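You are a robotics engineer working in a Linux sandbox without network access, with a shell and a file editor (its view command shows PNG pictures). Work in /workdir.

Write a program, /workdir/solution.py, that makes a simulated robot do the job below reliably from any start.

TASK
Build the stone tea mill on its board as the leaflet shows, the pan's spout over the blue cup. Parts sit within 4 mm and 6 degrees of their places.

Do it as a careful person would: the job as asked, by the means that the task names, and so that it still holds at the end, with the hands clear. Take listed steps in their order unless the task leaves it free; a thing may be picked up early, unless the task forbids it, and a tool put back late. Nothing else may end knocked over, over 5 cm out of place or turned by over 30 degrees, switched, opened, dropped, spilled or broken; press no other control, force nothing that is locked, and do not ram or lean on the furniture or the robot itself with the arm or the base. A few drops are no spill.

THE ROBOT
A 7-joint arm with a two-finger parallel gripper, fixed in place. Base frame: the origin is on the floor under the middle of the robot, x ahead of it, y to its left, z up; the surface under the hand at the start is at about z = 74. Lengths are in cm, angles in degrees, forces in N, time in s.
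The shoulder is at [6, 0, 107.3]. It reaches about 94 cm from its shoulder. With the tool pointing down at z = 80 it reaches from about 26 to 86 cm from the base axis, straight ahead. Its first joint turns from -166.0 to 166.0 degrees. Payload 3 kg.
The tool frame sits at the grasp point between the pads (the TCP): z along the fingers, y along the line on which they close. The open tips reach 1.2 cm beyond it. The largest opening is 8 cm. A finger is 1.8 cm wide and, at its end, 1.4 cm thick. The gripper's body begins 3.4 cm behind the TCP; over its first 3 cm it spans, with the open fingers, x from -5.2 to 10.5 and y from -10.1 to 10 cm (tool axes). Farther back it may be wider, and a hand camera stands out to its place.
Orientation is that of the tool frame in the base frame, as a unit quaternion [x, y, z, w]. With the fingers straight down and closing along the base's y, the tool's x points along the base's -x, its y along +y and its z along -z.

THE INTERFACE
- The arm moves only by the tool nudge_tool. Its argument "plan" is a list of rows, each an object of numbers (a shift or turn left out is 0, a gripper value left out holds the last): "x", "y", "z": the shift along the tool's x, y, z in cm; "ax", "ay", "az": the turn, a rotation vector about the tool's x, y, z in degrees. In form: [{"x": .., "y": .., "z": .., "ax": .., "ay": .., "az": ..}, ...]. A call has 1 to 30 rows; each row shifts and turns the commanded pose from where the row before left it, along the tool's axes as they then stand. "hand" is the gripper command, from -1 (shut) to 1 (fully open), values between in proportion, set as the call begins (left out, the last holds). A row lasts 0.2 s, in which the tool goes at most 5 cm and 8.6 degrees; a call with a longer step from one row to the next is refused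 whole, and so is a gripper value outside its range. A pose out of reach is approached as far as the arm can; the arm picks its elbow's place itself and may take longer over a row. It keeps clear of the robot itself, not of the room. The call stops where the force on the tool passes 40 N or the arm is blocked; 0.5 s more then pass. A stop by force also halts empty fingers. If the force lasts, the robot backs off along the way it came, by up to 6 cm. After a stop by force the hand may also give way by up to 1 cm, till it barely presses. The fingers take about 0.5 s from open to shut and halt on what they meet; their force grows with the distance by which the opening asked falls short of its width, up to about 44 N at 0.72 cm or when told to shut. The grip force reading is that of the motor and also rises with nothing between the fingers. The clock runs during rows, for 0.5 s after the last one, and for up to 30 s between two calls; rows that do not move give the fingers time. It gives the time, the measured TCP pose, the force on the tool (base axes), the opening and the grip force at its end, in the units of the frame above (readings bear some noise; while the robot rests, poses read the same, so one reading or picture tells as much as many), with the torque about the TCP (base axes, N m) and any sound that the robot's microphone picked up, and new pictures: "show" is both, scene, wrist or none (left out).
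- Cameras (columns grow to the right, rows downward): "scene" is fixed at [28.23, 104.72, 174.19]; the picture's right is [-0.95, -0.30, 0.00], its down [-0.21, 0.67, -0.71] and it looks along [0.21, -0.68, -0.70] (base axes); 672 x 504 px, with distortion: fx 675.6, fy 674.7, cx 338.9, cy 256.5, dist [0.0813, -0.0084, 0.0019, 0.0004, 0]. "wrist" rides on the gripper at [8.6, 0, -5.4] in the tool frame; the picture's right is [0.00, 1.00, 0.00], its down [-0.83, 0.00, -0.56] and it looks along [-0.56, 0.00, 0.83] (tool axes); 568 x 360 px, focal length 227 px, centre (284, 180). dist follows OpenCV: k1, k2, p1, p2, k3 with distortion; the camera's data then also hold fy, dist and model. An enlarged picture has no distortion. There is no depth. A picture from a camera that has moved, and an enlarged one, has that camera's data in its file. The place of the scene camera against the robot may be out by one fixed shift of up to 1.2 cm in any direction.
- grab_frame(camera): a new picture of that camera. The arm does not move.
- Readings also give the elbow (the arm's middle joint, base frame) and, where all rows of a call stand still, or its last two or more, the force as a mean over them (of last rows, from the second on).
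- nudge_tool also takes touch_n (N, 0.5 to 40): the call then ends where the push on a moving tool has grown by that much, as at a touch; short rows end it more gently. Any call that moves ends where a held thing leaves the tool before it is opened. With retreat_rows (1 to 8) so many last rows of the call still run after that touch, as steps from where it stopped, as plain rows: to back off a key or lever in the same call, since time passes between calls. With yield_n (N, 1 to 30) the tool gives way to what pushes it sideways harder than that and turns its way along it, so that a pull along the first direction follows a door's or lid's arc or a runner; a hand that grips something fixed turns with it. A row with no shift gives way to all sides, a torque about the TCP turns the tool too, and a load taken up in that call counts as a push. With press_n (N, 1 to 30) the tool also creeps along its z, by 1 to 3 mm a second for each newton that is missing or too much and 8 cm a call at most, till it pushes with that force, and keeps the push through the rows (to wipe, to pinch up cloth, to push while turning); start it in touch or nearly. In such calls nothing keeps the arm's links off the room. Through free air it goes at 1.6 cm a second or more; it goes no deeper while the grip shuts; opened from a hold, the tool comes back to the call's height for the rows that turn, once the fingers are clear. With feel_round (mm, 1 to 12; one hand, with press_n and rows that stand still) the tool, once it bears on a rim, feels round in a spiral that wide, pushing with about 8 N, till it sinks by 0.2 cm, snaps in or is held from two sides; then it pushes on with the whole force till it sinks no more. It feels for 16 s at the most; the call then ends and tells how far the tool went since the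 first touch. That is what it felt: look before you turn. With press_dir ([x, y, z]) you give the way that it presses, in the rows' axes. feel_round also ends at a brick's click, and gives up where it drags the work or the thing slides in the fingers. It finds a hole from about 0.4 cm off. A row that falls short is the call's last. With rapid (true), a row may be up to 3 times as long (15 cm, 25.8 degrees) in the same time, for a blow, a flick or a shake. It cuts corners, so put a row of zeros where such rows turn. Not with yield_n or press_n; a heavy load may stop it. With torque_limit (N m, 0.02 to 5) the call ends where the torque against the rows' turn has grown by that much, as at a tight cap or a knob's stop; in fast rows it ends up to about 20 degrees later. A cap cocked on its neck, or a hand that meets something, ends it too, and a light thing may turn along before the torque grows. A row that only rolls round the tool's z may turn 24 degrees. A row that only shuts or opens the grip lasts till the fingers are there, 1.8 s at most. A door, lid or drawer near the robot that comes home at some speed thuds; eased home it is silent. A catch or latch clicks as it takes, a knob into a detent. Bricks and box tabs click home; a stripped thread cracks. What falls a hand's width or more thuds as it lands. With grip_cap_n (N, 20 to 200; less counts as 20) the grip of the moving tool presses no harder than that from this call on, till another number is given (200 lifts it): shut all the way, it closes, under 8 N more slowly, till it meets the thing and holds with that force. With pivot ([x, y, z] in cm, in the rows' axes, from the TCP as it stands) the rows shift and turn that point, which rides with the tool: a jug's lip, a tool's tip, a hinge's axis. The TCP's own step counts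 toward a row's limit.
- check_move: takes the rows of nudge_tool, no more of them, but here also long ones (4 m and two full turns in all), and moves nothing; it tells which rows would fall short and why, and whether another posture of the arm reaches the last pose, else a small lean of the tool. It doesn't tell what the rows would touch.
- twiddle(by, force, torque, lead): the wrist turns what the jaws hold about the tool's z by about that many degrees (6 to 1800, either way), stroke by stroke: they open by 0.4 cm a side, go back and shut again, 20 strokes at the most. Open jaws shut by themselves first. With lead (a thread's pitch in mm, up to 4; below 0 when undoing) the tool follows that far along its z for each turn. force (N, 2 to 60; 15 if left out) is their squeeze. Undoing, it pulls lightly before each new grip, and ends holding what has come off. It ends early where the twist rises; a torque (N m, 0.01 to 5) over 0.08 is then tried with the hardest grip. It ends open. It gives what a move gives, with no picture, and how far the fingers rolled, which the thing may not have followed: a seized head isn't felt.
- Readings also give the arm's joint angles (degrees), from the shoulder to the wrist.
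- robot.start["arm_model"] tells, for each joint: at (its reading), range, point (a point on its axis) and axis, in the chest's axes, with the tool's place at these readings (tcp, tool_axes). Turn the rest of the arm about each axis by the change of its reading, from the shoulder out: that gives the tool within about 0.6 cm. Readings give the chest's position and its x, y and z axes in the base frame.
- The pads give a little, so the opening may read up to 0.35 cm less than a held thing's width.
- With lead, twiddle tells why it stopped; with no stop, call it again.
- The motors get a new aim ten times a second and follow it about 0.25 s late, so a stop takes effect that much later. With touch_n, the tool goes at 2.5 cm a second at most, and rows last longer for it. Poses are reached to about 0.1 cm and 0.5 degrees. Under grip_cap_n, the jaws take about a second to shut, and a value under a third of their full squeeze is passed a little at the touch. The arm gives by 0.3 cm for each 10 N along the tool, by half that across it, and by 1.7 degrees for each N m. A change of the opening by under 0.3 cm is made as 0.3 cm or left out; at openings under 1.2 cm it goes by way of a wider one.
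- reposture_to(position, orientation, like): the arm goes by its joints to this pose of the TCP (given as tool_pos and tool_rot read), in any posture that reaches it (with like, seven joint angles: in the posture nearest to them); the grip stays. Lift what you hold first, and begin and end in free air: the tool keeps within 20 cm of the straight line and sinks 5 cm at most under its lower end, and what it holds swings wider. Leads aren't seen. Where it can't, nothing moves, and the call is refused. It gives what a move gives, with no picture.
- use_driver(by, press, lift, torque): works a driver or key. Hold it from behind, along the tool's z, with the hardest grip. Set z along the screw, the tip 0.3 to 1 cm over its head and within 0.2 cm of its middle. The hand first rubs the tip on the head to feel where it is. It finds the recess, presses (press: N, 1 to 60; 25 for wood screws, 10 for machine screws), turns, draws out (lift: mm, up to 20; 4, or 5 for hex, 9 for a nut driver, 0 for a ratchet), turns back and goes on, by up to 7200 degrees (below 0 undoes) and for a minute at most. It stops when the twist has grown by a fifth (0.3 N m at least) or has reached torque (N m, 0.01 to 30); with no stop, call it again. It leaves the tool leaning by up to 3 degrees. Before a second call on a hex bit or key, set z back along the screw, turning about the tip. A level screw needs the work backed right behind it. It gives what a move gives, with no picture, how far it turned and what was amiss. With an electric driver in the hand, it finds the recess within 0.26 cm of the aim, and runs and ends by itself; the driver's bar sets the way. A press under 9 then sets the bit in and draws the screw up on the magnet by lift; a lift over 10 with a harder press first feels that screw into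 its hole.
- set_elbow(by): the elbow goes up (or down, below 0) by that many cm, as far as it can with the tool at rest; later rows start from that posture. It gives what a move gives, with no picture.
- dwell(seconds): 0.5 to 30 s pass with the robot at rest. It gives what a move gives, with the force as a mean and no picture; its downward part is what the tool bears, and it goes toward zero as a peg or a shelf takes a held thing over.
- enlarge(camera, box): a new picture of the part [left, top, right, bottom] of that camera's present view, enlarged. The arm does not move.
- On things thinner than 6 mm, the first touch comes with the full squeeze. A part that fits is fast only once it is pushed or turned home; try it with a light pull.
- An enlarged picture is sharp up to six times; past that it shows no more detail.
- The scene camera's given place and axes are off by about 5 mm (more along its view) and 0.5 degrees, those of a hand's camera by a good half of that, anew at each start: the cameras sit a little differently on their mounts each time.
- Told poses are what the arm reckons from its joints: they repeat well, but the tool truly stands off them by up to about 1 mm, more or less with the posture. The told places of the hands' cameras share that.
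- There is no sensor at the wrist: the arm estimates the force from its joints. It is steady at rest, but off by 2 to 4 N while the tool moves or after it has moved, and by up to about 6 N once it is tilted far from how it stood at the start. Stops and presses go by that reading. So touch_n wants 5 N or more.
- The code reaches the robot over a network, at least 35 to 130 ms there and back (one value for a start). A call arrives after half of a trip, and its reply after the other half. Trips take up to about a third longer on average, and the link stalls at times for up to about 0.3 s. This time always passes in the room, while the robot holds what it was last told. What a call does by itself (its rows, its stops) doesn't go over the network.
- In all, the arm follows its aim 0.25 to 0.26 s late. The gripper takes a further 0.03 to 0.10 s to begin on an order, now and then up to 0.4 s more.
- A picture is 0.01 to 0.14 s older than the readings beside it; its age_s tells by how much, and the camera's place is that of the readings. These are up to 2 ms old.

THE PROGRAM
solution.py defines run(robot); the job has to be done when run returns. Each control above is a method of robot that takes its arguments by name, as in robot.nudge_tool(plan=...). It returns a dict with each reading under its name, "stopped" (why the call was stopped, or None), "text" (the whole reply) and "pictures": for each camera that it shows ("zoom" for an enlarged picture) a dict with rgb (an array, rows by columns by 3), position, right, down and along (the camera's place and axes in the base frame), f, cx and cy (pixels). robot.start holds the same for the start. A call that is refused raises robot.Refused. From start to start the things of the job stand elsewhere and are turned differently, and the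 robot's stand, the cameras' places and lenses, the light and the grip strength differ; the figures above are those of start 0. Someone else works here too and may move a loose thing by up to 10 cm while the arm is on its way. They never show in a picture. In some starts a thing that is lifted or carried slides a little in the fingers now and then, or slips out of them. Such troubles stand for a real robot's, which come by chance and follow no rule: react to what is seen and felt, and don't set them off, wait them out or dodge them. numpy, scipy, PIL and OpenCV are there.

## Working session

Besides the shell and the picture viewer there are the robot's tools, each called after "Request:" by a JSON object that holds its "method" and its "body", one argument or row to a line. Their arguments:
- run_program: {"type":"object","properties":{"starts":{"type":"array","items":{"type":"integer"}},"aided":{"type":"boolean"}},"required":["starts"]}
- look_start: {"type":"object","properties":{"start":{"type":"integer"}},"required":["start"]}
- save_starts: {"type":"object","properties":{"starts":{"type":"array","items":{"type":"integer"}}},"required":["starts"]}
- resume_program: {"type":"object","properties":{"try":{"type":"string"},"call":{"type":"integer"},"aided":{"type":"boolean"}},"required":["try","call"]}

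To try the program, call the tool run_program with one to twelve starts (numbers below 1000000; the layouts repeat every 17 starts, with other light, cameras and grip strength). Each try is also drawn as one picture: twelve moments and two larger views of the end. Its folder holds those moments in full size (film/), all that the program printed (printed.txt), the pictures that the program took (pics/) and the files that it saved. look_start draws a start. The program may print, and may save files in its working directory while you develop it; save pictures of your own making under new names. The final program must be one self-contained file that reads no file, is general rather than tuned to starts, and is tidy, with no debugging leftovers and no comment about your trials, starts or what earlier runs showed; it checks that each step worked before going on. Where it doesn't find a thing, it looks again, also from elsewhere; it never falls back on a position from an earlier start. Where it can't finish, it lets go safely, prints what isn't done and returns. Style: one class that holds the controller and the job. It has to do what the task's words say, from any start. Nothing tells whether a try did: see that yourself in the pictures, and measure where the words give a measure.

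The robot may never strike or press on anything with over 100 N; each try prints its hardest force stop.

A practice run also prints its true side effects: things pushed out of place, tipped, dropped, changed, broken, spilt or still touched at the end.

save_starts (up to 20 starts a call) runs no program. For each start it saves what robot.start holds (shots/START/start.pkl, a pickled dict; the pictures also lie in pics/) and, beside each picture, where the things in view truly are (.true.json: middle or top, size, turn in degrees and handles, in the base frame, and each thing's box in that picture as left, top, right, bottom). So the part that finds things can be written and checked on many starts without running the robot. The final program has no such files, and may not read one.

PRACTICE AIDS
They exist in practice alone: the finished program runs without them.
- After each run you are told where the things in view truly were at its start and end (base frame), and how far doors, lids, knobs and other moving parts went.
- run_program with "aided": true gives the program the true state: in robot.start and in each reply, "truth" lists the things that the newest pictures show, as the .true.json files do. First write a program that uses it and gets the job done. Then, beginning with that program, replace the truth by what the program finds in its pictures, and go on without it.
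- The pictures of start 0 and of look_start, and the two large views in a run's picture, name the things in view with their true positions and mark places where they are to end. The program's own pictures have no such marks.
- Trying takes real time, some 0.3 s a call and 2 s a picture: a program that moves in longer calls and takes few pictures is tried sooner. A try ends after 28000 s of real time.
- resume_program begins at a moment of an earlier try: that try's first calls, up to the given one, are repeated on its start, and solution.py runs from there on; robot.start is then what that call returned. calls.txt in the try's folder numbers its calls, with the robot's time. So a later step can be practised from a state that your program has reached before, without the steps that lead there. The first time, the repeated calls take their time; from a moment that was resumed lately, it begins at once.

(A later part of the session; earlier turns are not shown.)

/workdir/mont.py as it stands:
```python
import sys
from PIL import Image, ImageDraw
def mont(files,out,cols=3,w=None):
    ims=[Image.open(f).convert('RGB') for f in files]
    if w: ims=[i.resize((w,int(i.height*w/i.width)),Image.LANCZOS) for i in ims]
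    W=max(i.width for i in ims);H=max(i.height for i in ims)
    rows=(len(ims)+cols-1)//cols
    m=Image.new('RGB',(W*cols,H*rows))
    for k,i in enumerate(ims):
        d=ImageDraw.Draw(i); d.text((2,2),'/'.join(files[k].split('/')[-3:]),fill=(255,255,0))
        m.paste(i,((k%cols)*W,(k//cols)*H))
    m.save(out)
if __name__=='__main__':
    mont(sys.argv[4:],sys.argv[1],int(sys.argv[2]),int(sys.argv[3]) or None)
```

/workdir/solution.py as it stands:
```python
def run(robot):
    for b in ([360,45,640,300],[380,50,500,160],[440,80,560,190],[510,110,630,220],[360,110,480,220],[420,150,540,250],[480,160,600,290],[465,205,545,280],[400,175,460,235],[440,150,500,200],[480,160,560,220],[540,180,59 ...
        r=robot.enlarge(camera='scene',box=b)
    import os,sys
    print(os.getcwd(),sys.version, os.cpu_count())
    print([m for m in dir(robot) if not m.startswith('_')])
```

View /workdir/m.png

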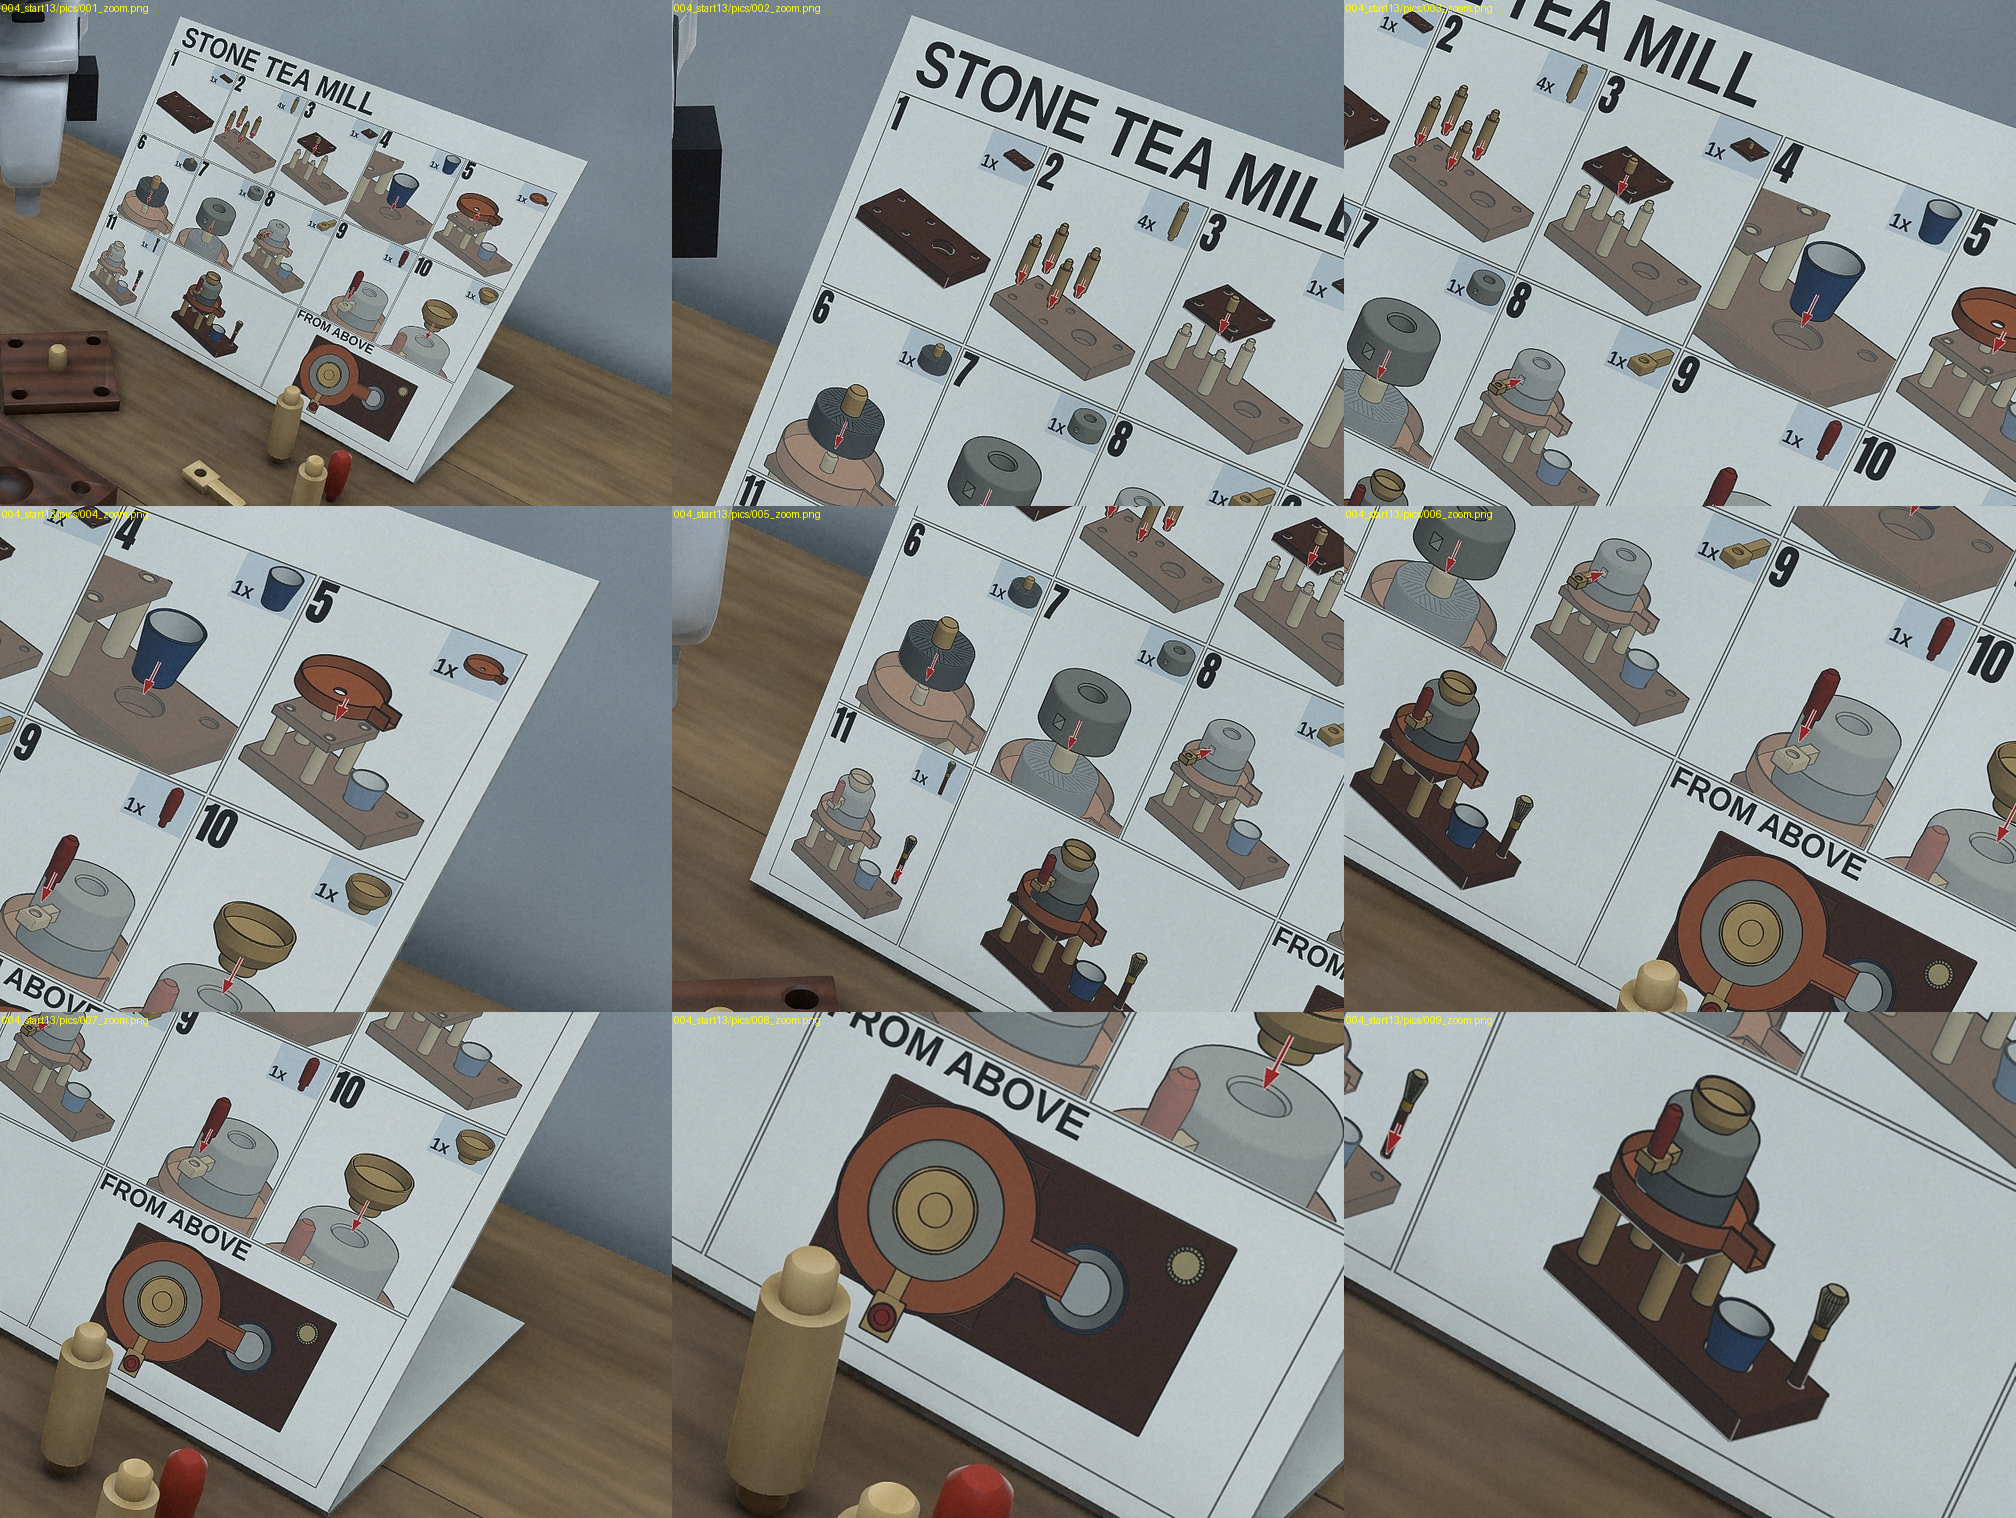

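View /workdir/m2.png

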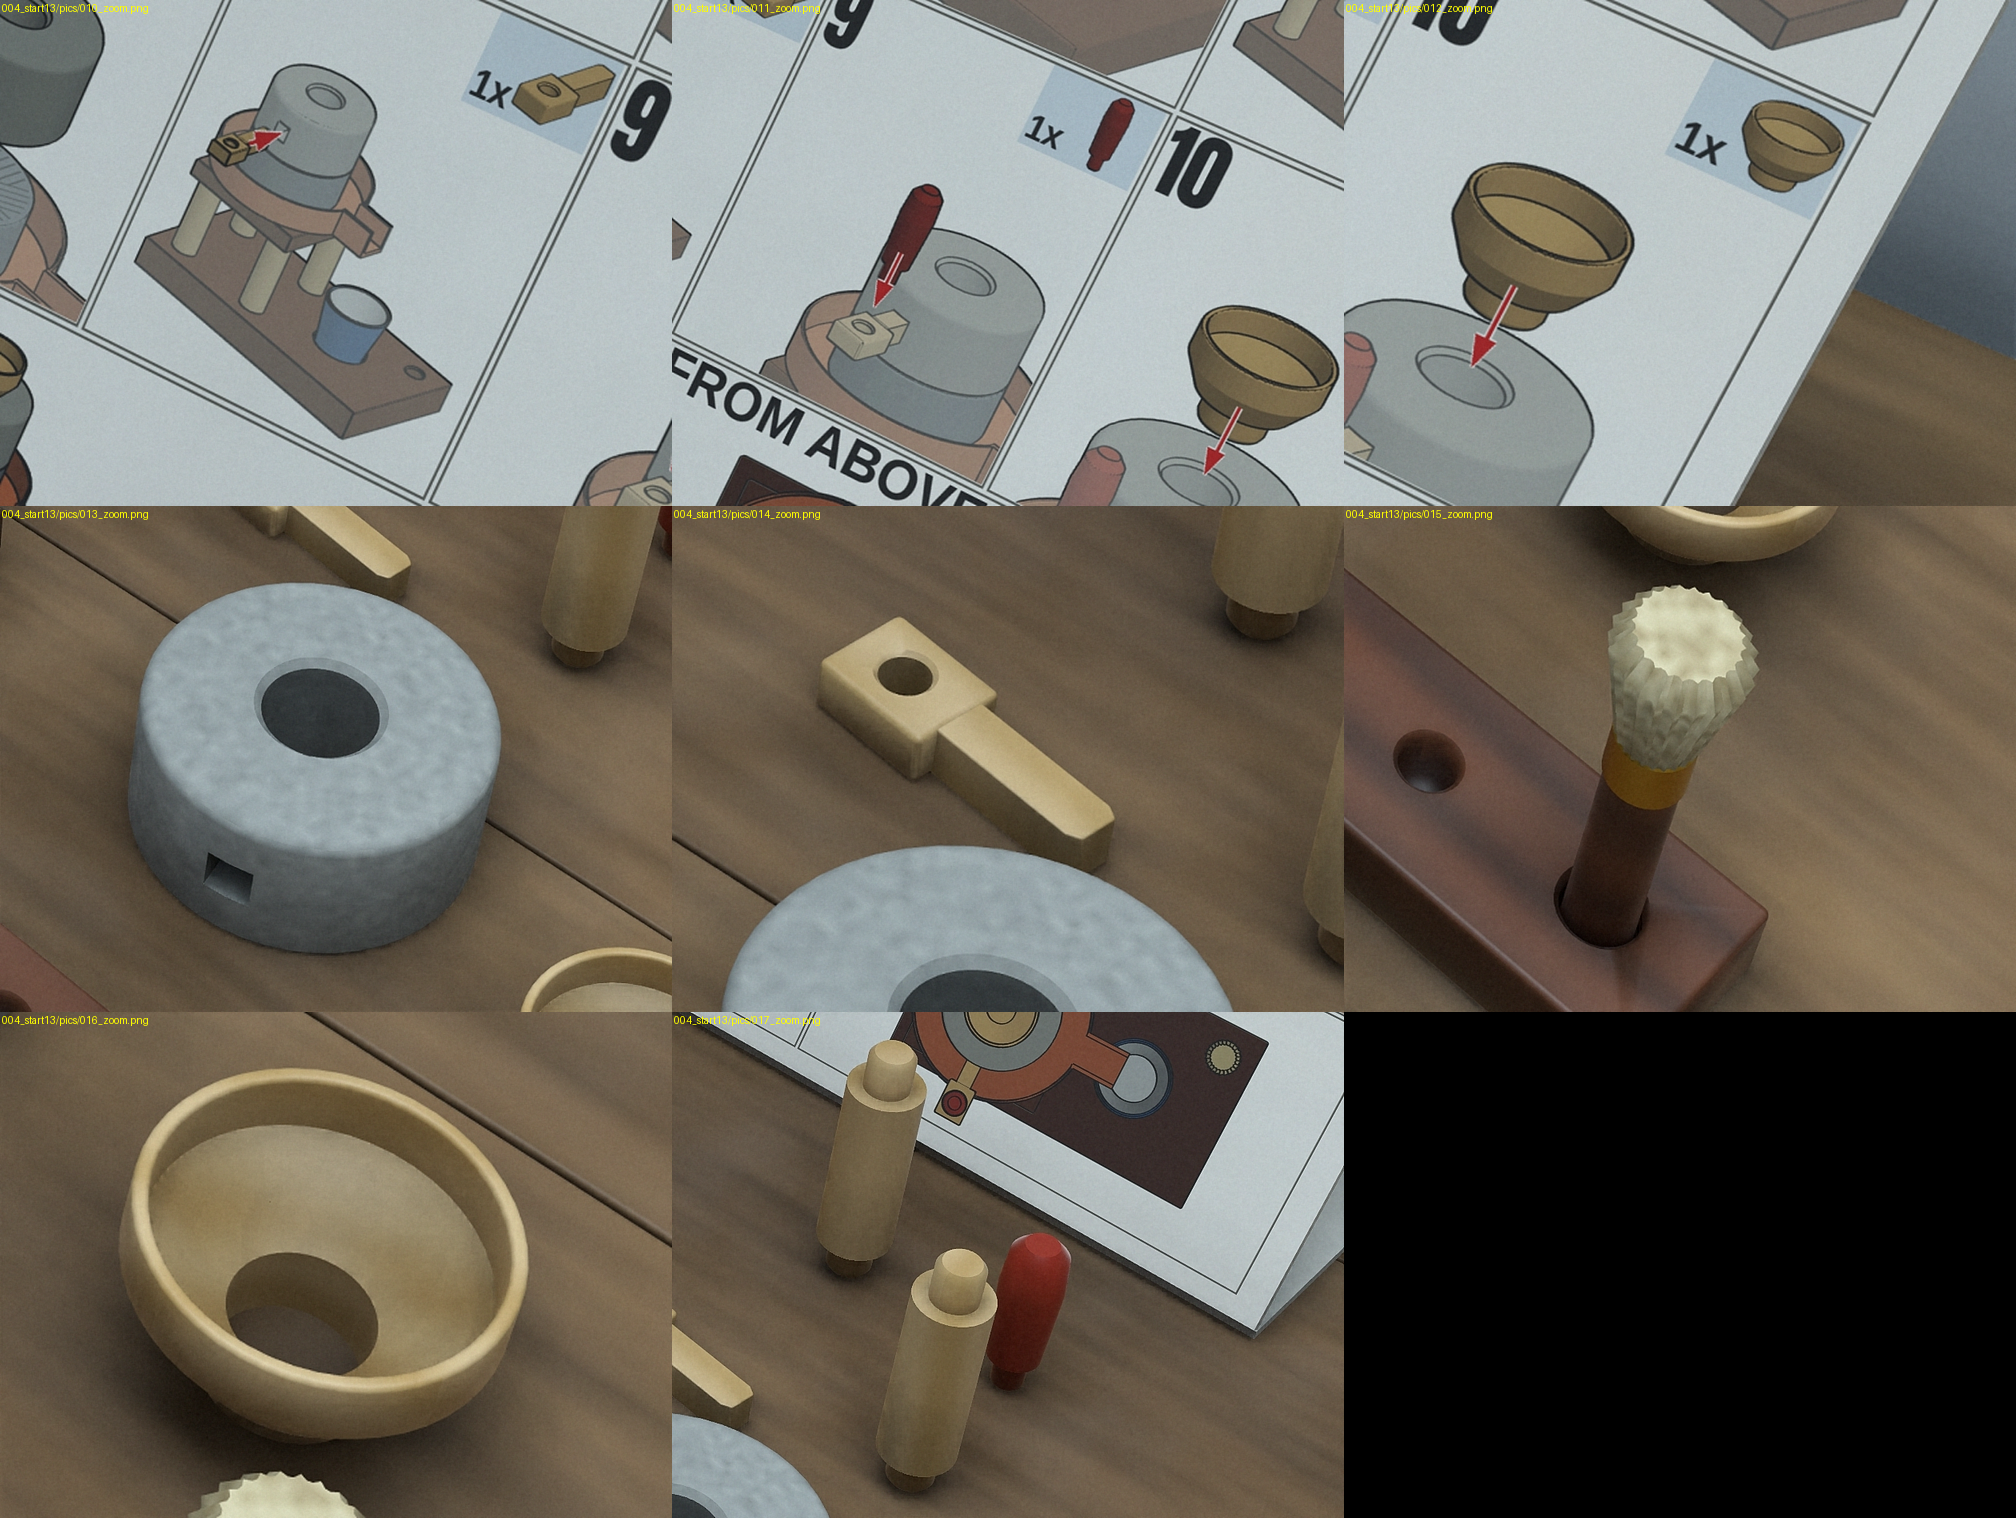

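```bash
cd /workdir; python3 - <<'E'
import json,pickle,numpy as np
from scipy.spatial.transform import Rotation as Ro
np.set_printoptions(precision=3,suppress=True,linewidth=200)
for s in range(17):
    st=pickle.load(open(f'shots/{s}/start.pkl','rb'))
    w=st['pictures']['wrist']
    R=Ro.from_quat(st['tool_rot']).as_matrix(); p=np.array(st['tool_pos'])
    C=np.array([w['right'],w['down'],w['along']]).T
    print(s,R.T@(np.array(w['position'])-p),R.T@C[:,2],R.T@C[:,0])
print(st['tool_pos'],st['tool_rot'],w['position'],w['right'],type(w['position']),st['pictures']['scene'].keys())
print(st['arm_model'])
E
pip list 2>/dev/null | head -40; free -g; which gcc
```

```text
0 [ 8.71  0.01 -5.49] [-0.561  0.001  0.828] [ 0.001  1.    -0.001]
1 [ 8.68  0.01 -5.5 ] [-0.564 -0.002  0.826] [-0.002  1.     0.001]
2 [ 8.54 -0.06 -5.53] [-0.563  0.001  0.827] [ 0.     1.    -0.001]
3 [ 8.56  0.01 -5.48] [-0.562  0.     0.827] [0.001 1.    0.001]
4 [ 8.66  -0.097 -5.51 ] [-0.564 -0.001  0.826] [-0.     1.     0.001]
5 [ 8.68  0.07 -5.49] [-0.562  0.001  0.827] [-0.001  1.    -0.001]
6 [ 8.62 -0.09 -5.51] [-0.562  0.001  0.827] [ 0.  1. -0.]
7 [ 8.58  0.01 -5.5 ] [-0.562 -0.     0.827] [-0.001  1.    -0.   ]
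8 [ 8.69  -0.067 -5.52 ] [-0.563 -0.     0.827] [-0.001  1.    -0.   ]
9 [ 8.69  -0.033 -5.54 ] [-0.562 -0.001  0.827] [-0.     1.     0.001]
10 [ 8.68 -0.07 -5.54] [-0.563 -0.001  0.826] [-0.     1.     0.001]
11 [ 8.551 -0.04  -5.503] [-0.562 -0.001  0.827] [-0.     1.     0.001]
12 [ 8.79  -0.073 -5.43 ] [-0.562 -0.001  0.827] [-0.002  1.    -0.   ]
13 [ 8.68  0.04 -5.49] [-0.562  0.001  0.827] [ 0.  1. -0.]
14 [ 8.619 -0.097 -5.567] [-0.562  0.002  0.827] [ 0.001  1.    -0.001]
15 [ 8.641  0.09  -5.543] [-0.561 -0.     0.828] [-0.002  1.    -0.001]
16 [ 8.67   0.001 -5.51 ] [-0.562 -0.001  0.827] [-0.002  1.    -0.   ]
[34.21, -26.94, 104.28] [0.0, 1.0, 0.001, 0.0] [ 25.54 -26.95 109.79] [0.002 1.    0.003] <class 'numpy.ndarray'> dict_keys(['position', 'right', 'down', 'along', 'f', 'cx', 'cy', 'fy', 'dist', 'model', 'age_s', 'rgb'])
{'at': [8.12, -38.86, -48.42, 147.64, -31.33, 64.22, -18.29], 'range': [[-164.0, 164.0], [-99.0, 99.0], [-164.0, 164.0], [6.0, 174.0], [-164.0, 164.0], [-33.0, 179.0], [-209.0, 119.0]], 'point': [[6.0, 0.0, 0.0], [6.0, 0.0, 0.0], [-13.63, -2.8, 24.61], [-8.54, -8.31, 28.04], [25.86, -24.19, 17.68], [25.86, -24.19, 17.68], [34.22, -26.94, 6.98]], 'axis': [[0.0, 0.0, 1.0], [-0.1413, 0.99, 0.0], [-0.6211, -0.0887, 0.7787], [0.4828, 0.7393, 0.4693], [0.8551, -0.2823, -0.4349], [0.3141, 0.9494, 0.0013], [0.0004, 0.0012, -1.0]], 'slides': [False, False, False, False, False, False, False], 'tcp': [34.22, -26.93, -3.02], 'tool_axes': [[-1.0, 0.0003, -0.0004], [0.0003, 1.0, 0.0012], [0.0004, 0.0012, -1.0]]}
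               total        used        free      shared  buff/cache   available
Mem:               3           0           3           0           0           3
Swap:              0           0           0which: no gcc in (/usr/local/sbin:/usr/local/bin:/usr/sbin:/usr/bin:/sbin:/bin)
```

```bash
mkdir -p /workdir/dev; cd /workdir; cat > dev/base.py <<'E'
import numpy as np, pickle, time
from scipy.spatial.transform import Rotation as Ro
np.set_printoptions(precision=3,suppress=True,linewidth=200)
class Log:
    def __init__(s,robot):
        s._r=robot; s.start=robot.start; s.Refused=robot.Refused; s._log=[]; s._n=0; s._rec('start',{},robot.start)
    def _rec(s,name,kw,r):
        e={k:v for k,v in r.items() if k!='pictures'}
        e['pictures']={c:{k:v for k,v in p.items() if k!='rgb'} for c,p in (r.get('pictures') or {}).items()}
        e['call']=name; e['kw']=kw; e['n']=s._n; s._n+=1
        s._log.append(e)
    def __getattr__(s,name):
        f=getattr(s._r,name)
        def g(**kw):
            r=f(**kw); s._rec(name,kw,r); return r
        return g
    def save(s): pickle.dump(s._log,open('log.pkl','wb'))
def down(yaw,tilt=0):
    return (Ro.from_euler('z',yaw,degrees=True)*Ro.from_quat([0,1,0,0])*Ro.from_euler('y',tilt,degrees=True)).as_matrix()
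class B:
    def __init__(s,robot):
        s.r=robot; s.upd(robot.start)
    def upd(s,r):
        s.last=r; s.p=np.array(r['tool_pos']); s.R=Ro.from_quat(r['tool_rot']).as_matrix(); return r
    def go(s,p,R=None,step=4,via=None,**kw):
        R=s.R if R is None else R; p=np.array(p,float)
        rv=Ro.from_matrix(s.R.T@R).as_rotvec()
        n=int(max(1,np.ceil(np.linalg.norm(p-s.p)/step),np.ceil(np.degrees(np.linalg.norm(rv))/8)))
        rows=[];Rc=s.R
        for i in range(n):
            d=Rc.T@(p-s.p)/n; a=np.degrees(rv)/n
            rows.append(dict(x=d[0],y=d[1],z=d[2],ax=a[0],ay=a[1],az=a[2])); Rc=Rc@Ro.from_rotvec(rv/n).as_matrix()
        rows=[{k:float(v) for k,v in r.items()} for r in rows]
        for i in range(0,n,30):
            r=s.upd(s.r.nudge_tool(plan=rows[i:i+30],**kw))
            if r['stopped']: print('stopped',r['stopped']); break
        s.err=(s.p-p,np.degrees(Ro.from_matrix(s.R@R.T).as_rotvec()))
        return r
E
cat dev/base.py > solution.py; cat >> solution.py <<'E'
def run(robot):
    robot=Log(robot)
    try: main(robot)
    finally: robot.save()
def main(robot):
    b=B(robot)
    T={}
    for t in robot.start['truth']: T.setdefault(t['name'],t)
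    c=np.array(T['mill board']['centre'])
    def look(tgt,yaw,dist,zoom=None):
        R=down(yaw)
        cam=np.array(tgt)-R@np.array([-.2,0,.98])*dist
        p=cam-R@np.array([8.65,0,-5.5])
        t0=time.time()
        if abs(((np.degrees(np.arctan2(b.R[1,1],b.R[0,1]))-90-yaw)+180)%360-180)>100: print('big turn')
        b.go(p,R); e=b.err
        r=b.go(p,R,show='wrist')
        print(robot._n-1,yaw,e,b.err,r['joint angles'],r['wrist_force'],round(time.time()-t0,1))
        if zoom:
            r=robot.enlarge(camera='wrist',box=zoom); z=r['pictures']['zoom']; print('  ',z['rgb'].shape,z['f'],z['cx'],z['cy'],round(time.time()-t0,1))
        return r
    b.go([b.p[0],b.p[1],108])
    for yaw in (45,-45,45,135,180,90):
        r=look(c,yaw,26,[134,0,434,200])
    print(r['text'])
    r=look(c,45,16)
    r=robot.enlarge(camera='wrist',box=[0,0,568,360]); print(r['text'],r['pictures']['zoom']['rgb'].shape)
    r=robot.enlarge(camera='wrist',box=[200,0,300,300]); print(r['text'],r['pictures']['zoom']['rgb'].shape)
    r=robot.enlarge(camera='wrist',box=[200,0,300,100]); print(r['text'],r['pictures']['zoom']['rgb'].shape)
    for h in (0.5,0,-.5,-1):
        r=robot.nudge_tool(plan=[{}],hand=h,show='wrist'); print(r['grip_width'],r['finger_force'],r['time'])
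    robot.enlarge(camera='wrist',box=[204,220,364,340])
    robot.nudge_tool(plan=[{}],hand=1)
    r=robot.check_move(plan=[{'x':-60}]); print(r)
    for n in ('mill seat','copper pan','runner stone','crank arm','hopper'):
        t=np.array(T[n]['centre'])
        b.go([b.p[0],b.p[1],96])
        look(t,45,21,[194,20,374,155])
E
```

```text
(no output)
```

Request:
{"method": "run_program", "body": {
  "starts": [5],
  "aided": true
}}

```text
start 5: the program ran to its end; ended at 53 s after 51 calls; force stops 0; side effects: none; picture: runs/005_start5/film.png
truly, at the start (base frame, cm): mill leg middle [49.0, 26.8, 78.3], turned 64.0 degrees; mill leg middle [32.9, 55.7, 78.3], turned -136.0 degrees; mill leg middle [54.5, 33.3, 78.3], turned 10.0 degrees; mill leg middle [42.3, 7.7, 78.3], turned 108.0 degrees; powder cup middle [1.8, 82.9, 76.5], turned -173.0 degrees; mill seat middle [5.2, 52.8, 75.8], turned -36.0 degrees; copper pan middle [18.2, 68.0, 75.1], turned 110.0 degrees; bed stone middle [-2.7, 63.2, 76.9], turned 51.0 degrees; runner stone middle [67.2, 32.6, 76.1], turned -74.0 degrees; crank arm middle [50.4, 42.0, 74.6], turned 80.0 degrees; crank handle middle [34.6, 15.7, 76.8], turned -45.0 degrees; hopper middle [57.1, 22.5, 75.8], turned 100.0 degrees; mill brush middle [52.9, 6.9, 79.7], turned -45.0 degrees; peg rack middle [45.8, 13.9, 75.0], turned -45.0 degrees; mill board middle [27.0, 40.1, 75.2], turned -45.0 degrees
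truly, at the end (base frame, cm): mill leg middle [49.0, 26.8, 78.3], turned 64.0 degrees; mill leg middle [32.9, 55.7, 78.3], turned -136.0 degrees; mill leg middle [54.5, 33.3, 78.3], turned 10.0 degrees; mill leg middle [42.3, 7.7, 78.3], turned 108.0 degrees; powder cup middle [1.8, 82.9, 76.5], turned -173.0 degrees; mill seat middle [5.2, 52.8, 75.8], turned -36.0 degrees; copper pan middle [18.2, 68.0, 75.1], turned 110.0 degrees; bed stone middle [-2.7, 63.2, 76.9], turned 51.0 degrees; runner stone middle [67.2, 32.6, 76.1], turned -74.0 degrees; crank arm middle [50.4, 42.0, 74.6], turned 80.0 degrees; crank handle middle [34.6, 15.7, 76.8], turned -45.0 degrees; hopper middle [57.1, 22.5, 75.8], turned 100.0 degrees; mill brush middle [52.9, 6.9, 79.7], turned -45.0 degrees; peg rack middle [45.8, 13.9, 75.0], turned -45.0 degrees; mill board middle [27.0, 40.1, 75.2], turned -45.0 degrees; leaflet middle [53.5, 68.9, 87.3], turned -41.0 degrees
, 75.1], 'size': [16.6, 13.6, 2.2], 'yaw': 110.0, 'tilt': 0, 'foot_top_z': [74.0, 76.2]}, {'name': 'bed stone', 'centre': [-2.7, 63.2, 76.9], 'size': [9.0, 9.0, 5.7], 'yaw': 51.0, 'tilt': 0, 'foot_top_z': [74.0, 79.7]}, {'name': 'runner stone', 'centre': [67.2, 32.6, 76.1], 'size': [9.0, 9.0, 4.2], 'yaw': -74.0, 'tilt': 0, 'foot_top_z': [74.0, 78.2]}, {'name': 'crank arm', 'centre': [50.4, 42.0, 74.6], 'size': [6.5, 2.2, 1.2], 'yaw': 80.0, 'tilt': 0, 'foot_top_z': [74.0, 75.2]}, {'name': 'crank handle', 'centre': [34.6, 15.7, 76.8], 'size': [1.9, 1.9, 5.6], 'yaw': -45.0, 'tilt': 0, 'foot_top_z': [74.0, 79.6]}, {'name': 'hopper', 'centre': [57.1, 22.5, 75.8], 'size': [5.6, 5.6, 3.6], 'yaw': 100.0, 'tilt': 0, 'foot_top_z': [74.0, 77.6]}, {'name': 'mill brush', 'centre': [52.9, 6.9, 79.7], 'size': [2.4, 2.4, 10.3], 'yaw':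 -45.0, 'tilt': 0, 'foot_top_z': [74.6, 84.9]}, {'name': 'mill board', 'centre': [27.0, 40.1, 75.2], 'size': [24.5, 13.0, 2.4], 'yaw': -45.0, 'tilt': 0, 'foot_top_z': [74.0, 76.4]}, {'name': 'leaflet', 'centre': [53.5, 68.9, 87.3], 'size': [42.0, 19.3, 26.5], 'yaw': -41.0, 'tilt': 0, 'foot_top_z': [74.0, 100.5]}, {'name': 'peg rack', 'centre': [45.8, 13.9, 75.0], 'size': [24.4, 4.4, 2.0], 'yaw': -45.0, 'tilt': 0, 'foot_top_z': [74.0, 76.0]}], 'pictures': {}}
34 45 (array([ 0.133,  0.003, -0.12 ]), array([-0.106, -0.044, -0.333])) (array([-0.097,  0.053,  0.   ]), array([ 0.044, -0.106,  0.178])) [61.3, 16.9, 26.6, 124.5, -11.7, 40.9, 50.7] [0.6, -0.3, 0.7] 2.4
   (360, 568, 3) 604.9 284.0 426.7 2.9
38 45 (array([0.053, 0.063, 0.   ]), array([-0.256,  0.018,  0.178])) (array([0.043, 0.043, 0.07 ]), array([ 0.449, -0.186, -0.333])) [62.5, 44.1, 20.4, 81.1, -16.9, 57.4, 41.9] [-0.2, -0.5, 0.9] 1.4
   (360, 568, 3) 604.9 284.0 426.7 1.8
42 45 (array([ 0.033,  0.093, -0.04 ]), array([0.062, 0.15 , 0.028])) (array([ 0.043, -0.047,  0.08 ]), array([-0.106, -0.044, -0.078])) [20.3, 43.9, 12.0, 77.7, -9.8, 59.4, -11.0] [0.5, 0.2, 0.2] 2.4
   (360, 568, 3) 604.9 284.0 426.7 2.8
46 45 (array([ 0.013,  0.043, -0.03 ]), array([-0.168, -0.193, -0.227])) (array([-0.017,  0.063, -0.06 ]), array([-0.106, -0.044, -0.078])) [29.9, 31.3, 15.3, 102.4, -10.8, 47.7, 5.4] [0.3, -0.1, 0.7] 1.4
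   (360, 568, 3) 604.9 284.0 426.7 1.7
50 45 (array([-0.037, -0.007, -0.05 ]), array([0.168, 0.194, 0.028])) (array([-0.027, -0.017, -0.03 ]), array([0.168, 0.194, 0.028])) [13.7, 21.2, 12.0, 116.0, -6.0, 43.4, -15.8] [-0.5, 0.3, 0.9] 1.6
   (360, 568, 3) 604.9 284.0 426.7 1.9
```

```bash
cd /workdir; cat runs/005*/printed.txt; ls runs/005*/pics | head -100 | tr '\n' ' '
```

```text
3 45 (array([-0.02,  0.09,  0.01]), array([-0.212, -0.088, -0.078])) (array([0.07, 0.01, 0.03]), array([ 0.255, -0.018, -0.227])) [40.8, -0.6, 20.2, 138.7, 0.5, 41.5, 15.8] [-0.3, -0.5, 0.6] 1.7
   (360, 568, 3) 408.3 284.0 324.0 2.0
6 -45 (array([ 0.03, -0.1 ,  0.  ]), array([ 0.106, -0.044,  0.227])) (array([-0.05,  0.06,  0.  ]), array([ 0.106, -0.044, -0.134])) [35.6, -7.6, 22.9, 146.5, 4.6, 40.6, 99.8] [1.0, 0.4, 1.1] 2.1
   (360, 568, 3) 408.3 284.0 324.0 2.4
9 45 (array([-0.04,  0.01, -0.04]), array([-0.493,  0.292,  0.39 ])) (array([0.05, 0.02, 0.09]), array([ 0.387, -0.336, -0.333])) [39.4, -0.8, 21.8, 138.9, 0.3, 41.4, 16.2] [-0.9, -0.2, -0.6] 1.7
   (360, 568, 3) 408.3 284.0 324.0 2.0
12 135 (array([-0.02,  0.  , -0.03]), array([-0.044, -0.106,  0.333])) (array([ 0.01, -0.01, -0.04]), array([ 0.07 ,  0.467, -0.284])) [43.7, -4.0, 22.8, 142.6, 3.0, 41.3, -70.6] [1.0, -1.0, 0.4] 2.2
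   (360, 568, 3) 408.3 284.0 324.0 2.5
15 180 (array([-0.01, -0.02, -0.01]), array([-0.229,  0.   ,  0.458])) (array([-0.02, -0.01, -0.01]), array([-0.229,  0.   , -0.344])) [46.8, -8.5, 19.9, 147.4, 4.3, 40.7, -116.5] [0.7, 1.3, 1.0] 1.5
   (360, 568, 3) 408.3 284.0 324.0 1.8
18 90 (array([0.03, 0.02, 0.03]), array([ 0.081, -0.081,  0.   ])) (array([0.02, 0.  , 0.03]), array([ 0.162, -0.162,  0.162])) [40.2, -1.0, 24.1, 139.1, 0.5, 41.6, -26.2] [-0.2, 0.3, -0.2] 2.4
   (360, 568, 3) 408.3 284.0 324.0 2.7
1.80 times; it has an f, cx and cy of its own
21 45 (array([-0.094, -0.094,  0.01 ]), array([-0.194,  0.168,  0.028])) (array([ 0.076,  0.056, -0.03 ]), array([ 0.318,  0.132, -0.078])) [45.5, 15.3, 14.2, 136.5, -7.2, 28.7, 20.6] [0.2, 0.7, -0.1] 1.5
1.00 times; it has an f, cx and cy of its own (360, 568, 3)
1.20 times; it has an f, cx and cy of its own (360, 568, 3)
3.60 times; it has an f, cx and cy of its own (360, 568, 3)
5.99 0.1 26.5
4.0 0.1 27.5
2.0 0.1 28.5
0.0 26.8 29.5
{'stopped': None, 'text': 'would fall short: row 1 (row 1: the arm is stretched; short by 29.0 cm and 0.0 degrees; no clear posture reaches the last pose from here)', 'would fall short': 'row 1 (row 1: the arm is stretched; short by 29.0 cm and 0.0 degrees; no clear posture reaches the last pose from here)', 'truth': [{'name': 'mill leg', 'centre': [49.0, 26.8, 78.3], 'size': [2.3, 2.3, 8.6], 'yaw': 64.0, 'tilt': 0, 'foot_top_z': [74.0, 82.6]}, {'name': 'mill leg', 'centre': [32.9, 55.7, 78.3], 'size': [2.3, 2.3, 8.6], 'yaw': -136.0, 'tilt': 0, 'foot_top_z': [74.0, 82.6]}, {'name': 'mill leg', 'centre': [54.5, 33.3, 78.3], 'size': [2.3, 2.3, 8.6], 'yaw': 10.0, 'tilt': 0, 'foot_top_z': [74.0, 82.6]}, {'name': 'mill leg', 'centre': [42.3, 7.7, 78.3], 'size': [2.3, 2.3, 8.6], 'yaw': 108.0, 'tilt':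 0, 'foot_top_z': [74.0, 82.6]}, {'name': 'powder cup', 'centre': [1.8, 82.9, 76.5], 'size': [5.6, 5.5, 5.1], 'yaw': -173.0, 'tilt': 0, 'foot_top_z': [74.0, 79.1]}, {'name': 'mill seat', 'centre': [5.2, 52.8, 75.8], 'size': [11.2, 11.2, 3.6], 'yaw': -36.0, 'tilt': 0, 'foot_top_z': [74.0, 77.6]}, {'name': 'copper pan', 'centre': [18.2, 68.0, 75.1], 'size': [16.6, 13.6, 2.2], 'yaw': 110.0, 'tilt': 0, 'foot_top_z': [74.0, 76.2]}, {'name': 'bed stone', 'centre': [-2.7, 63.2, 76.9], 'size': [9.0, 9.0, 5.7], 'yaw': 51.0, 'tilt': 0, 'foot_top_z': [74.0, 79.7]}, {'name': 'runner stone', 'centre': [67.2, 32.6, 76.1], 'size': [9.0, 9.0, 4.2], 'yaw': -74.0, 'tilt': 0, 'foot_top_z': [74.0, 78.2]}, {'name': 'crank arm', 'centre': [50.4, 42.0, 74.6], 'size': [6.5, 2.2, 1.2], 'yaw': 80.0, 'tilt': 0, 'foot_top_z': [74.0, 75.2]}, {'name': 'crank handle', 'centre': [34.6, 15.7, 76.8], 'size': [1.9, 1.9, 5.6], 'yaw': -45.0, 'tilt': 0, 'foot_top_z': [74.0, 79.6]}, {'name': 'hopper', 'centre': [57.1, 22.5, 75.8], 'size': [5.6, 5.6, 3.6], 'yaw': 100.0, 'tilt': 0, 'foot_top_z': [74.0, 77.6]}, {'name': 'mill brush', 'centre': [52.9, 6.9, 79.7], 'size': [2.4, 2.4, 10.3], 'yaw': -45.0, 'tilt': 0, 'foot_top_z': [74.6, 84.9]}, {'name': 'mill board', 'centre': [27.0, 40.1, 75.2], 'size': [24.5, 13.0, 2.4], 'yaw': -45.0, 'tilt': 0, 'foot_top_z': [74.0, 76.4]}, {'name': 'leaflet', 'centre': [53.5, 68.9, 87.3], 'size': [42.0, 19.3, 26.5], 'yaw': -41.0, 'tilt': 0, 'foot_top_z': [74.0, 100.5]}, {'name': 'peg rack', 'centre': [45.8, 13.9, 75.0], 'size': [24.4, 4.4, 2.0], 'yaw': -45.0, 'tilt': 0, 'foot_top_z': [74.0, 76.0]}], 'pictures': {}}
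34 45 (array([ 0.133,  0.003, -0.12 ]), array([-0.106, -0.044, -0.333])) (array([-0.097,  0.053,  0.   ]), array([ 0.044, -0.106,  0.178])) [61.3, 16.9, 26.6, 124.5, -11.7, 40.9, 50.7] [0.6, -0.3, 0.7] 2.4
   (360, 568, 3) 604.9 284.0 426.7 2.9
38 45 (array([0.053, 0.063, 0.   ]), array([-0.256,  0.018,  0.178])) (array([0.043, 0.043, 0.07 ]), array([ 0.449, -0.186, -0.333])) [62.5, 44.1, 20.4, 81.1, -16.9, 57.4, 41.9] [-0.2, -0.5, 0.9] 1.4
   (360, 568, 3) 604.9 284.0 426.7 1.8
42 45 (array([ 0.033,  0.093, -0.04 ]), array([0.062, 0.15 , 0.028])) (array([ 0.043, -0.047,  0.08 ]), array([-0.106, -0.044, -0.078])) [20.3, 43.9, 12.0, 77.7, -9.8, 59.4, -11.0] [0.5, 0.2, 0.2] 2.4
   (360, 568, 3) 604.9 284.0 426.7 2.8
46 45 (array([ 0.013,  0.043, -0.03 ]), array([-0.168, -0.193, -0.227])) (array([-0.017,  0.063, -0.06 ]), array([-0.106, -0.044, -0.078])) [29.9, 31.3, 15.3, 102.4, -10.8, 47.7, 5.4] [0.3, -0.1, 0.7] 1.4
   (360, 568, 3) 604.9 284.0 426.7 1.7
50 45 (array([-0.037, -0.007, -0.05 ]), array([0.168, 0.194, 0.028])) (array([-0.027, -0.017, -0.03 ]), array([0.168, 0.194, 0.028])) [13.7, 21.2, 12.0, 116.0, -6.0, 43.4, -15.8] [-0.5, 0.3, 0.9] 1.6
   (360, 568, 3) 604.9 284.0 426.7 1.9
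000_scene.json 000_scene.png 000_wrist.json 000_wrist.png 003_wrist.json 003_wrist.png 004_zoom.json 004_zoom.png 007_wrist.json 007_wrist.png 008_zoom.json 008_zoom.png 010_wrist.json 010_wrist.png 011_zoom.json 011_zoom.png 014_wrist.json 014_wrist.png 015_zoom.json 015_zoom.png 017_wrist.json 017_wrist.png 018_zoom.json 018_zoom.png 021_wrist.json 021_wrist.png 022_zoom.json 022_zoom.png 024_wrist.json 024_wrist.png 025_zoom.json 025_zoom.png 026_zoom.json 026_zoom.png 027_zoom.json 027_zoom.png 028_wrist.json 028_wrist.png 029_wrist.json 029_wrist.png 031_wrist.json 031_wrist.png 032_wrist.json 032_wrist.png 033_zoom.json 033_zoom.png 039_wrist.json 039_wrist.png 040_zoom.json 040_zoom.png 043_wrist.json 043_wrist.png 045_zoom.json 045_zoom.png 048_wrist.json 048_wrist.png 050_zoom.json 050_zoom.png 053_wrist.json 053_wrist.png 054_zoom.json 054_zoom.png 058_wrist.json 058_wrist.png 059_zoom.json 059_zoom.png 
```

```bash
cd /workdir; python3 - <<'E'
import pickle,numpy as np,glob
from scipy.spatial.transform import Rotation as Ro
np.set_printoptions(precision=3,suppress=True,linewidth=200)
L=pickle.load(open(glob.glob('runs/005*/log.pkl')[0],'rb'))
for e in L:
    if 'tool_pos' in e: R=Ro.from_quat(e['tool_rot']).as_matrix(); p=np.array(e['tool_pos'])
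    for c,w in e['pictures'].items():
        if c=='scene':continue
        C=np.array([w['right'],w['down'],w['along']]).T
        print(e['n'],e['call'],c,'tool_pos' in e,e.get('tool_pos'),e.get('tool_rot'),w['position'],R.T@(np.array(w['position'])-p),R.T@C[:,2],R.T@C[:,0],w['age_s'])
print(L[3]['text'])
print(L[3]['pictures'])
E
P=runs/005_start5/pics; python3 mont.py m.png 3 0 $P/003_wrist.png $P/004_zoom.png $P/024_wrist.png $P/031_wrist.png $P/032_wrist.png $P/033_zoom.png $P/040_zoom.png $P/045_zoom.png $P/048_wrist.png $P/050_zoom.png $P/054_zoom.png $P/059_zoom.png
```

```text
0 start wrist True [47.64, 17.29, 103.73] [0.0, 1.0, 0.0, 0.0] [ 38.96  17.36 109.22] [ 8.68  0.07 -5.49] [-0.562  0.001  0.827] [-0.001  1.    -0.001] 0.027
3 nudge_tool wrist True [29.51, 42.55, 95.21] [-0.381, 0.925, 0.002, 0.001] [ 23.35  36.47 100.67] [ 8.637  0.038 -5.489] [-0.564  0.002  0.826] [ 0.     1.    -0.002] 0.015
4 enlarge zoom False None None [ 23.34  36.47 100.68] [ 8.644  0.045 -5.499] [-0.565  0.002  0.825] [ 0.001  1.    -0.002] 0.025
6 nudge_tool wrist True [29.39, 37.72, 95.18] [0.384, 0.924, 0.001, 0.0] [ 23.23  43.84 100.68] [ 8.687 -0.038 -5.493] [-0.561  0.001  0.828] [ 0.001  1.    -0.   ] 0.017
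7 enlarge zoom False None None [ 23.25  43.84 100.68] [ 8.673 -0.024 -5.493] [-0.561  0.     0.828] [ 0.001  1.    -0.   ] 0.03
9 nudge_tool wrist True [29.49, 42.56, 95.27] [-0.38, 0.925, 0.002, 0.004] [ 23.25  36.48 100.71] [ 8.663  0.066 -5.517] [-0.562  0.001  0.827] [ 0.001  1.    -0.001] 0.022
10 enlarge zoom False None None [ 23.27  36.48 100.69] [ 8.649  0.052 -5.497] [-0.562  0.001  0.827] [ 0.001  1.    -0.001] 0.022
12 nudge_tool wrist True [24.57, 42.53, 95.14] [0.923, -0.385, -0.004, 0.001] [ 30.61  36.44 100.59] [ 8.541  0.02  -5.507] [-0.563 -0.001  0.827] [-0.001  1.     0.001] 0.037
13 enlarge zoom False None None [ 30.61  36.44 100.6 ] [ 8.541  0.02  -5.517] [-0.563 -0.001  0.827] [-0.001  1.     0.001] 0.017
15 nudge_tool wrist True [23.53, 40.09, 95.17] [1.0, -0.003, 0.0, 0.002] [ 32.08  40.09 100.66] [ 8.55  -0.029 -5.49 ] [-0.562 -0.001  0.827] [0.001 1.    0.002] 0.022
16 enlarge zoom False None None [ 32.08  40.09 100.66] [ 8.55  -0.029 -5.49 ] [-0.562 -0.001  0.827] [0.001 1.    0.002] 0.045
18 nudge_tool wrist True [27.02, 43.55, 95.21] [0.708, -0.706, 0.0, -0.002] [ 26.95  34.96 100.7 ] [ 8.574  0.079 -5.514] [-0.563 -0.     0.827] [-0.  1.  0.] 0.017
19 enlarge zoom False None None [ 26.95  34.96 100.7 ] [ 8.574  0.079 -5.514] [-0.563 -0.     0.827] [-0.  1.  0.] 0.017
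21 nudge_tool wrist True [30.93, 44.01, 85.35] [-0.382, 0.924, 0.003, 0.0] [24.76 37.93 90.85] [ 8.65   0.082 -5.519] [-0.563  0.     0.826] [-0.     1.    -0.001] 0.022
22 enlarge zoom False None None [24.76 37.93 90.85] [ 8.65   0.082 -5.519] [-0.563  0.     0.827] [-0.  1. -0.] 0.045
23 enlarge zoom False None None [24.77 37.93 90.84] [ 8.642  0.075 -5.509] [-0.563  0.     0.827] [-0.  1. -0.] 0.025
24 enlarge zoom False None None [24.77 37.92 90.84] [ 8.65   0.068 -5.51 ] [-0.563 -0.     0.827] [-0.  1. -0.] 0.025
25 nudge_tool wrist True [30.93, 44.0, 85.35] [-0.382, 0.924, 0.003, 0.0] [24.77 37.92 90.85] [ 8.642  0.075 -5.519] [-0.563 -0.     0.827] [-0.  1. -0.] 0.029
26 nudge_tool wrist True [30.93, 44.0, 85.35] [-0.382, 0.924, 0.003, 0.0] [24.77 37.92 90.85] [ 8.642  0.075 -5.519] [-0.563  0.     0.827] [-0.  1. -0.] 0.02
27 nudge_tool wrist True [30.93, 44.0, 85.35] [-0.382, 0.924, 0.003, 0.0] [24.77 37.92 90.85] [ 8.642  0.075 -5.519] [-0.563 -0.     0.827] [-0.  1. -0.] 0.03
28 nudge_tool wrist True [30.93, 44.0, 85.35] [-0.382, 0.924, 0.003, 0.0] [24.77 37.92 90.85] [ 8.642  0.075 -5.519] [-0.563 -0.     0.827] [-0.  1. -0.] 0.021
29 enlarge zoom False None None [24.77 37.92 90.85] [ 8.642  0.075 -5.519] [-0.563 -0.     0.827] [-0.  1. -0.] 0.034
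34 nudge_tool wrist True [8.25, 56.0, 90.88] [-0.384, 0.923, 0.0, 0.001] [ 2.09 49.94 96.37] [ 8.63   0.093 -5.506] [-0.562 -0.001  0.827] [-0.     1.     0.001] 0.034
35 enlarge zoom False None None [ 2.09 49.94 96.37] [ 8.63   0.093 -5.506] [-0.562 -0.001  0.827] [-0.     1.     0.001] 0.024
38 nudge_tool wrist True [21.39, 71.19, 90.25] [-0.38, 0.925, 0.003, 0.003] [15.18 65.12 95.67] [ 8.641  0.066 -5.488] [-0.564  0.     0.826] [-0.     1.    -0.001] 0.039
39 enlarge zoom False None None [15.19 65.12 95.65] [ 8.634  0.059 -5.468] [-0.562  0.     0.827] [0.001 1.    0.001] 0.039
42 nudge_tool wrist True [70.39, 35.7, 91.26] [-0.382, 0.924, -0.001, 0.0] [64.22 29.65 96.78] [ 8.645  0.063 -5.514] [-0.563  0.001  0.826] [ 0.     1.    -0.001] 0.022
43 enlarge zoom False None None [64.22 29.64 96.78] [ 8.652  0.056 -5.514] [-0.563  0.001  0.826] [ 0.     1.    -0.001] 0.022
46 nudge_tool wrist True [53.53, 45.21, 89.62] [-0.382, 0.924, -0.001, 0.0] [47.35 39.16 95.13] [ 8.652  0.07  -5.504] [-0.563  0.001  0.826] [ 0.     1.    -0.001] 0.04
47 enlarge zoom False None None [47.35 39.16 95.13] [ 8.652  0.07  -5.504] [-0.563  0.001  0.826] [ 0.     1.    -0.001] 0.04
50 nudge_tool wrist True [60.22, 25.63, 90.85] [-0.383, 0.924, 0.002, -0.001] [54.1  19.55 96.35] [ 8.628  0.057 -5.497] [-0.563  0.001  0.826] [ 0.  1. -0.] 0.042
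51 enlarge zoom False None None [54.09 19.55 96.35] [ 8.635  0.064 -5.497] [-0.563  0.001  0.826] [ 0.     1.    -0.001] 0.045
time: 4.3
tool_pos: [29.51, 42.55, 95.21]
tool_rot: [-0.381, 0.925, 0.002, 0.001]
wrist_force: [-0.3, -0.5, 0.6]
torque: [-0.08, 0.03, 0.13]
grip_width: 7.99
finger_force: 0.1
joint angles: [40.8, -0.6, 20.2, 138.7, 0.5, 41.5, 15.8]
elbow: [9.79, 7.0, 139.01]
joints allow a turn about the tool's z of: [100.0, -220.0]
chest position: [-0.0, 0.0, 107.32]
chest axes: [[1.0, 0.0, 0.0], [0.0, 1.0, 0.0], [0.0, 0.0, 1.0]]
{'wrist': {'position': array([ 23.35,  36.47, 100.67]), 'right': array([-0.705,  0.71 ,  0.004]), 'down': array([0.587, 0.579, 0.567]), 'along': array([ 0.399,  0.402, -0.824]), 'f': 226.8, 'cx': 284.0, 'cy': 180.0, 'age_s': 0.015}}
```

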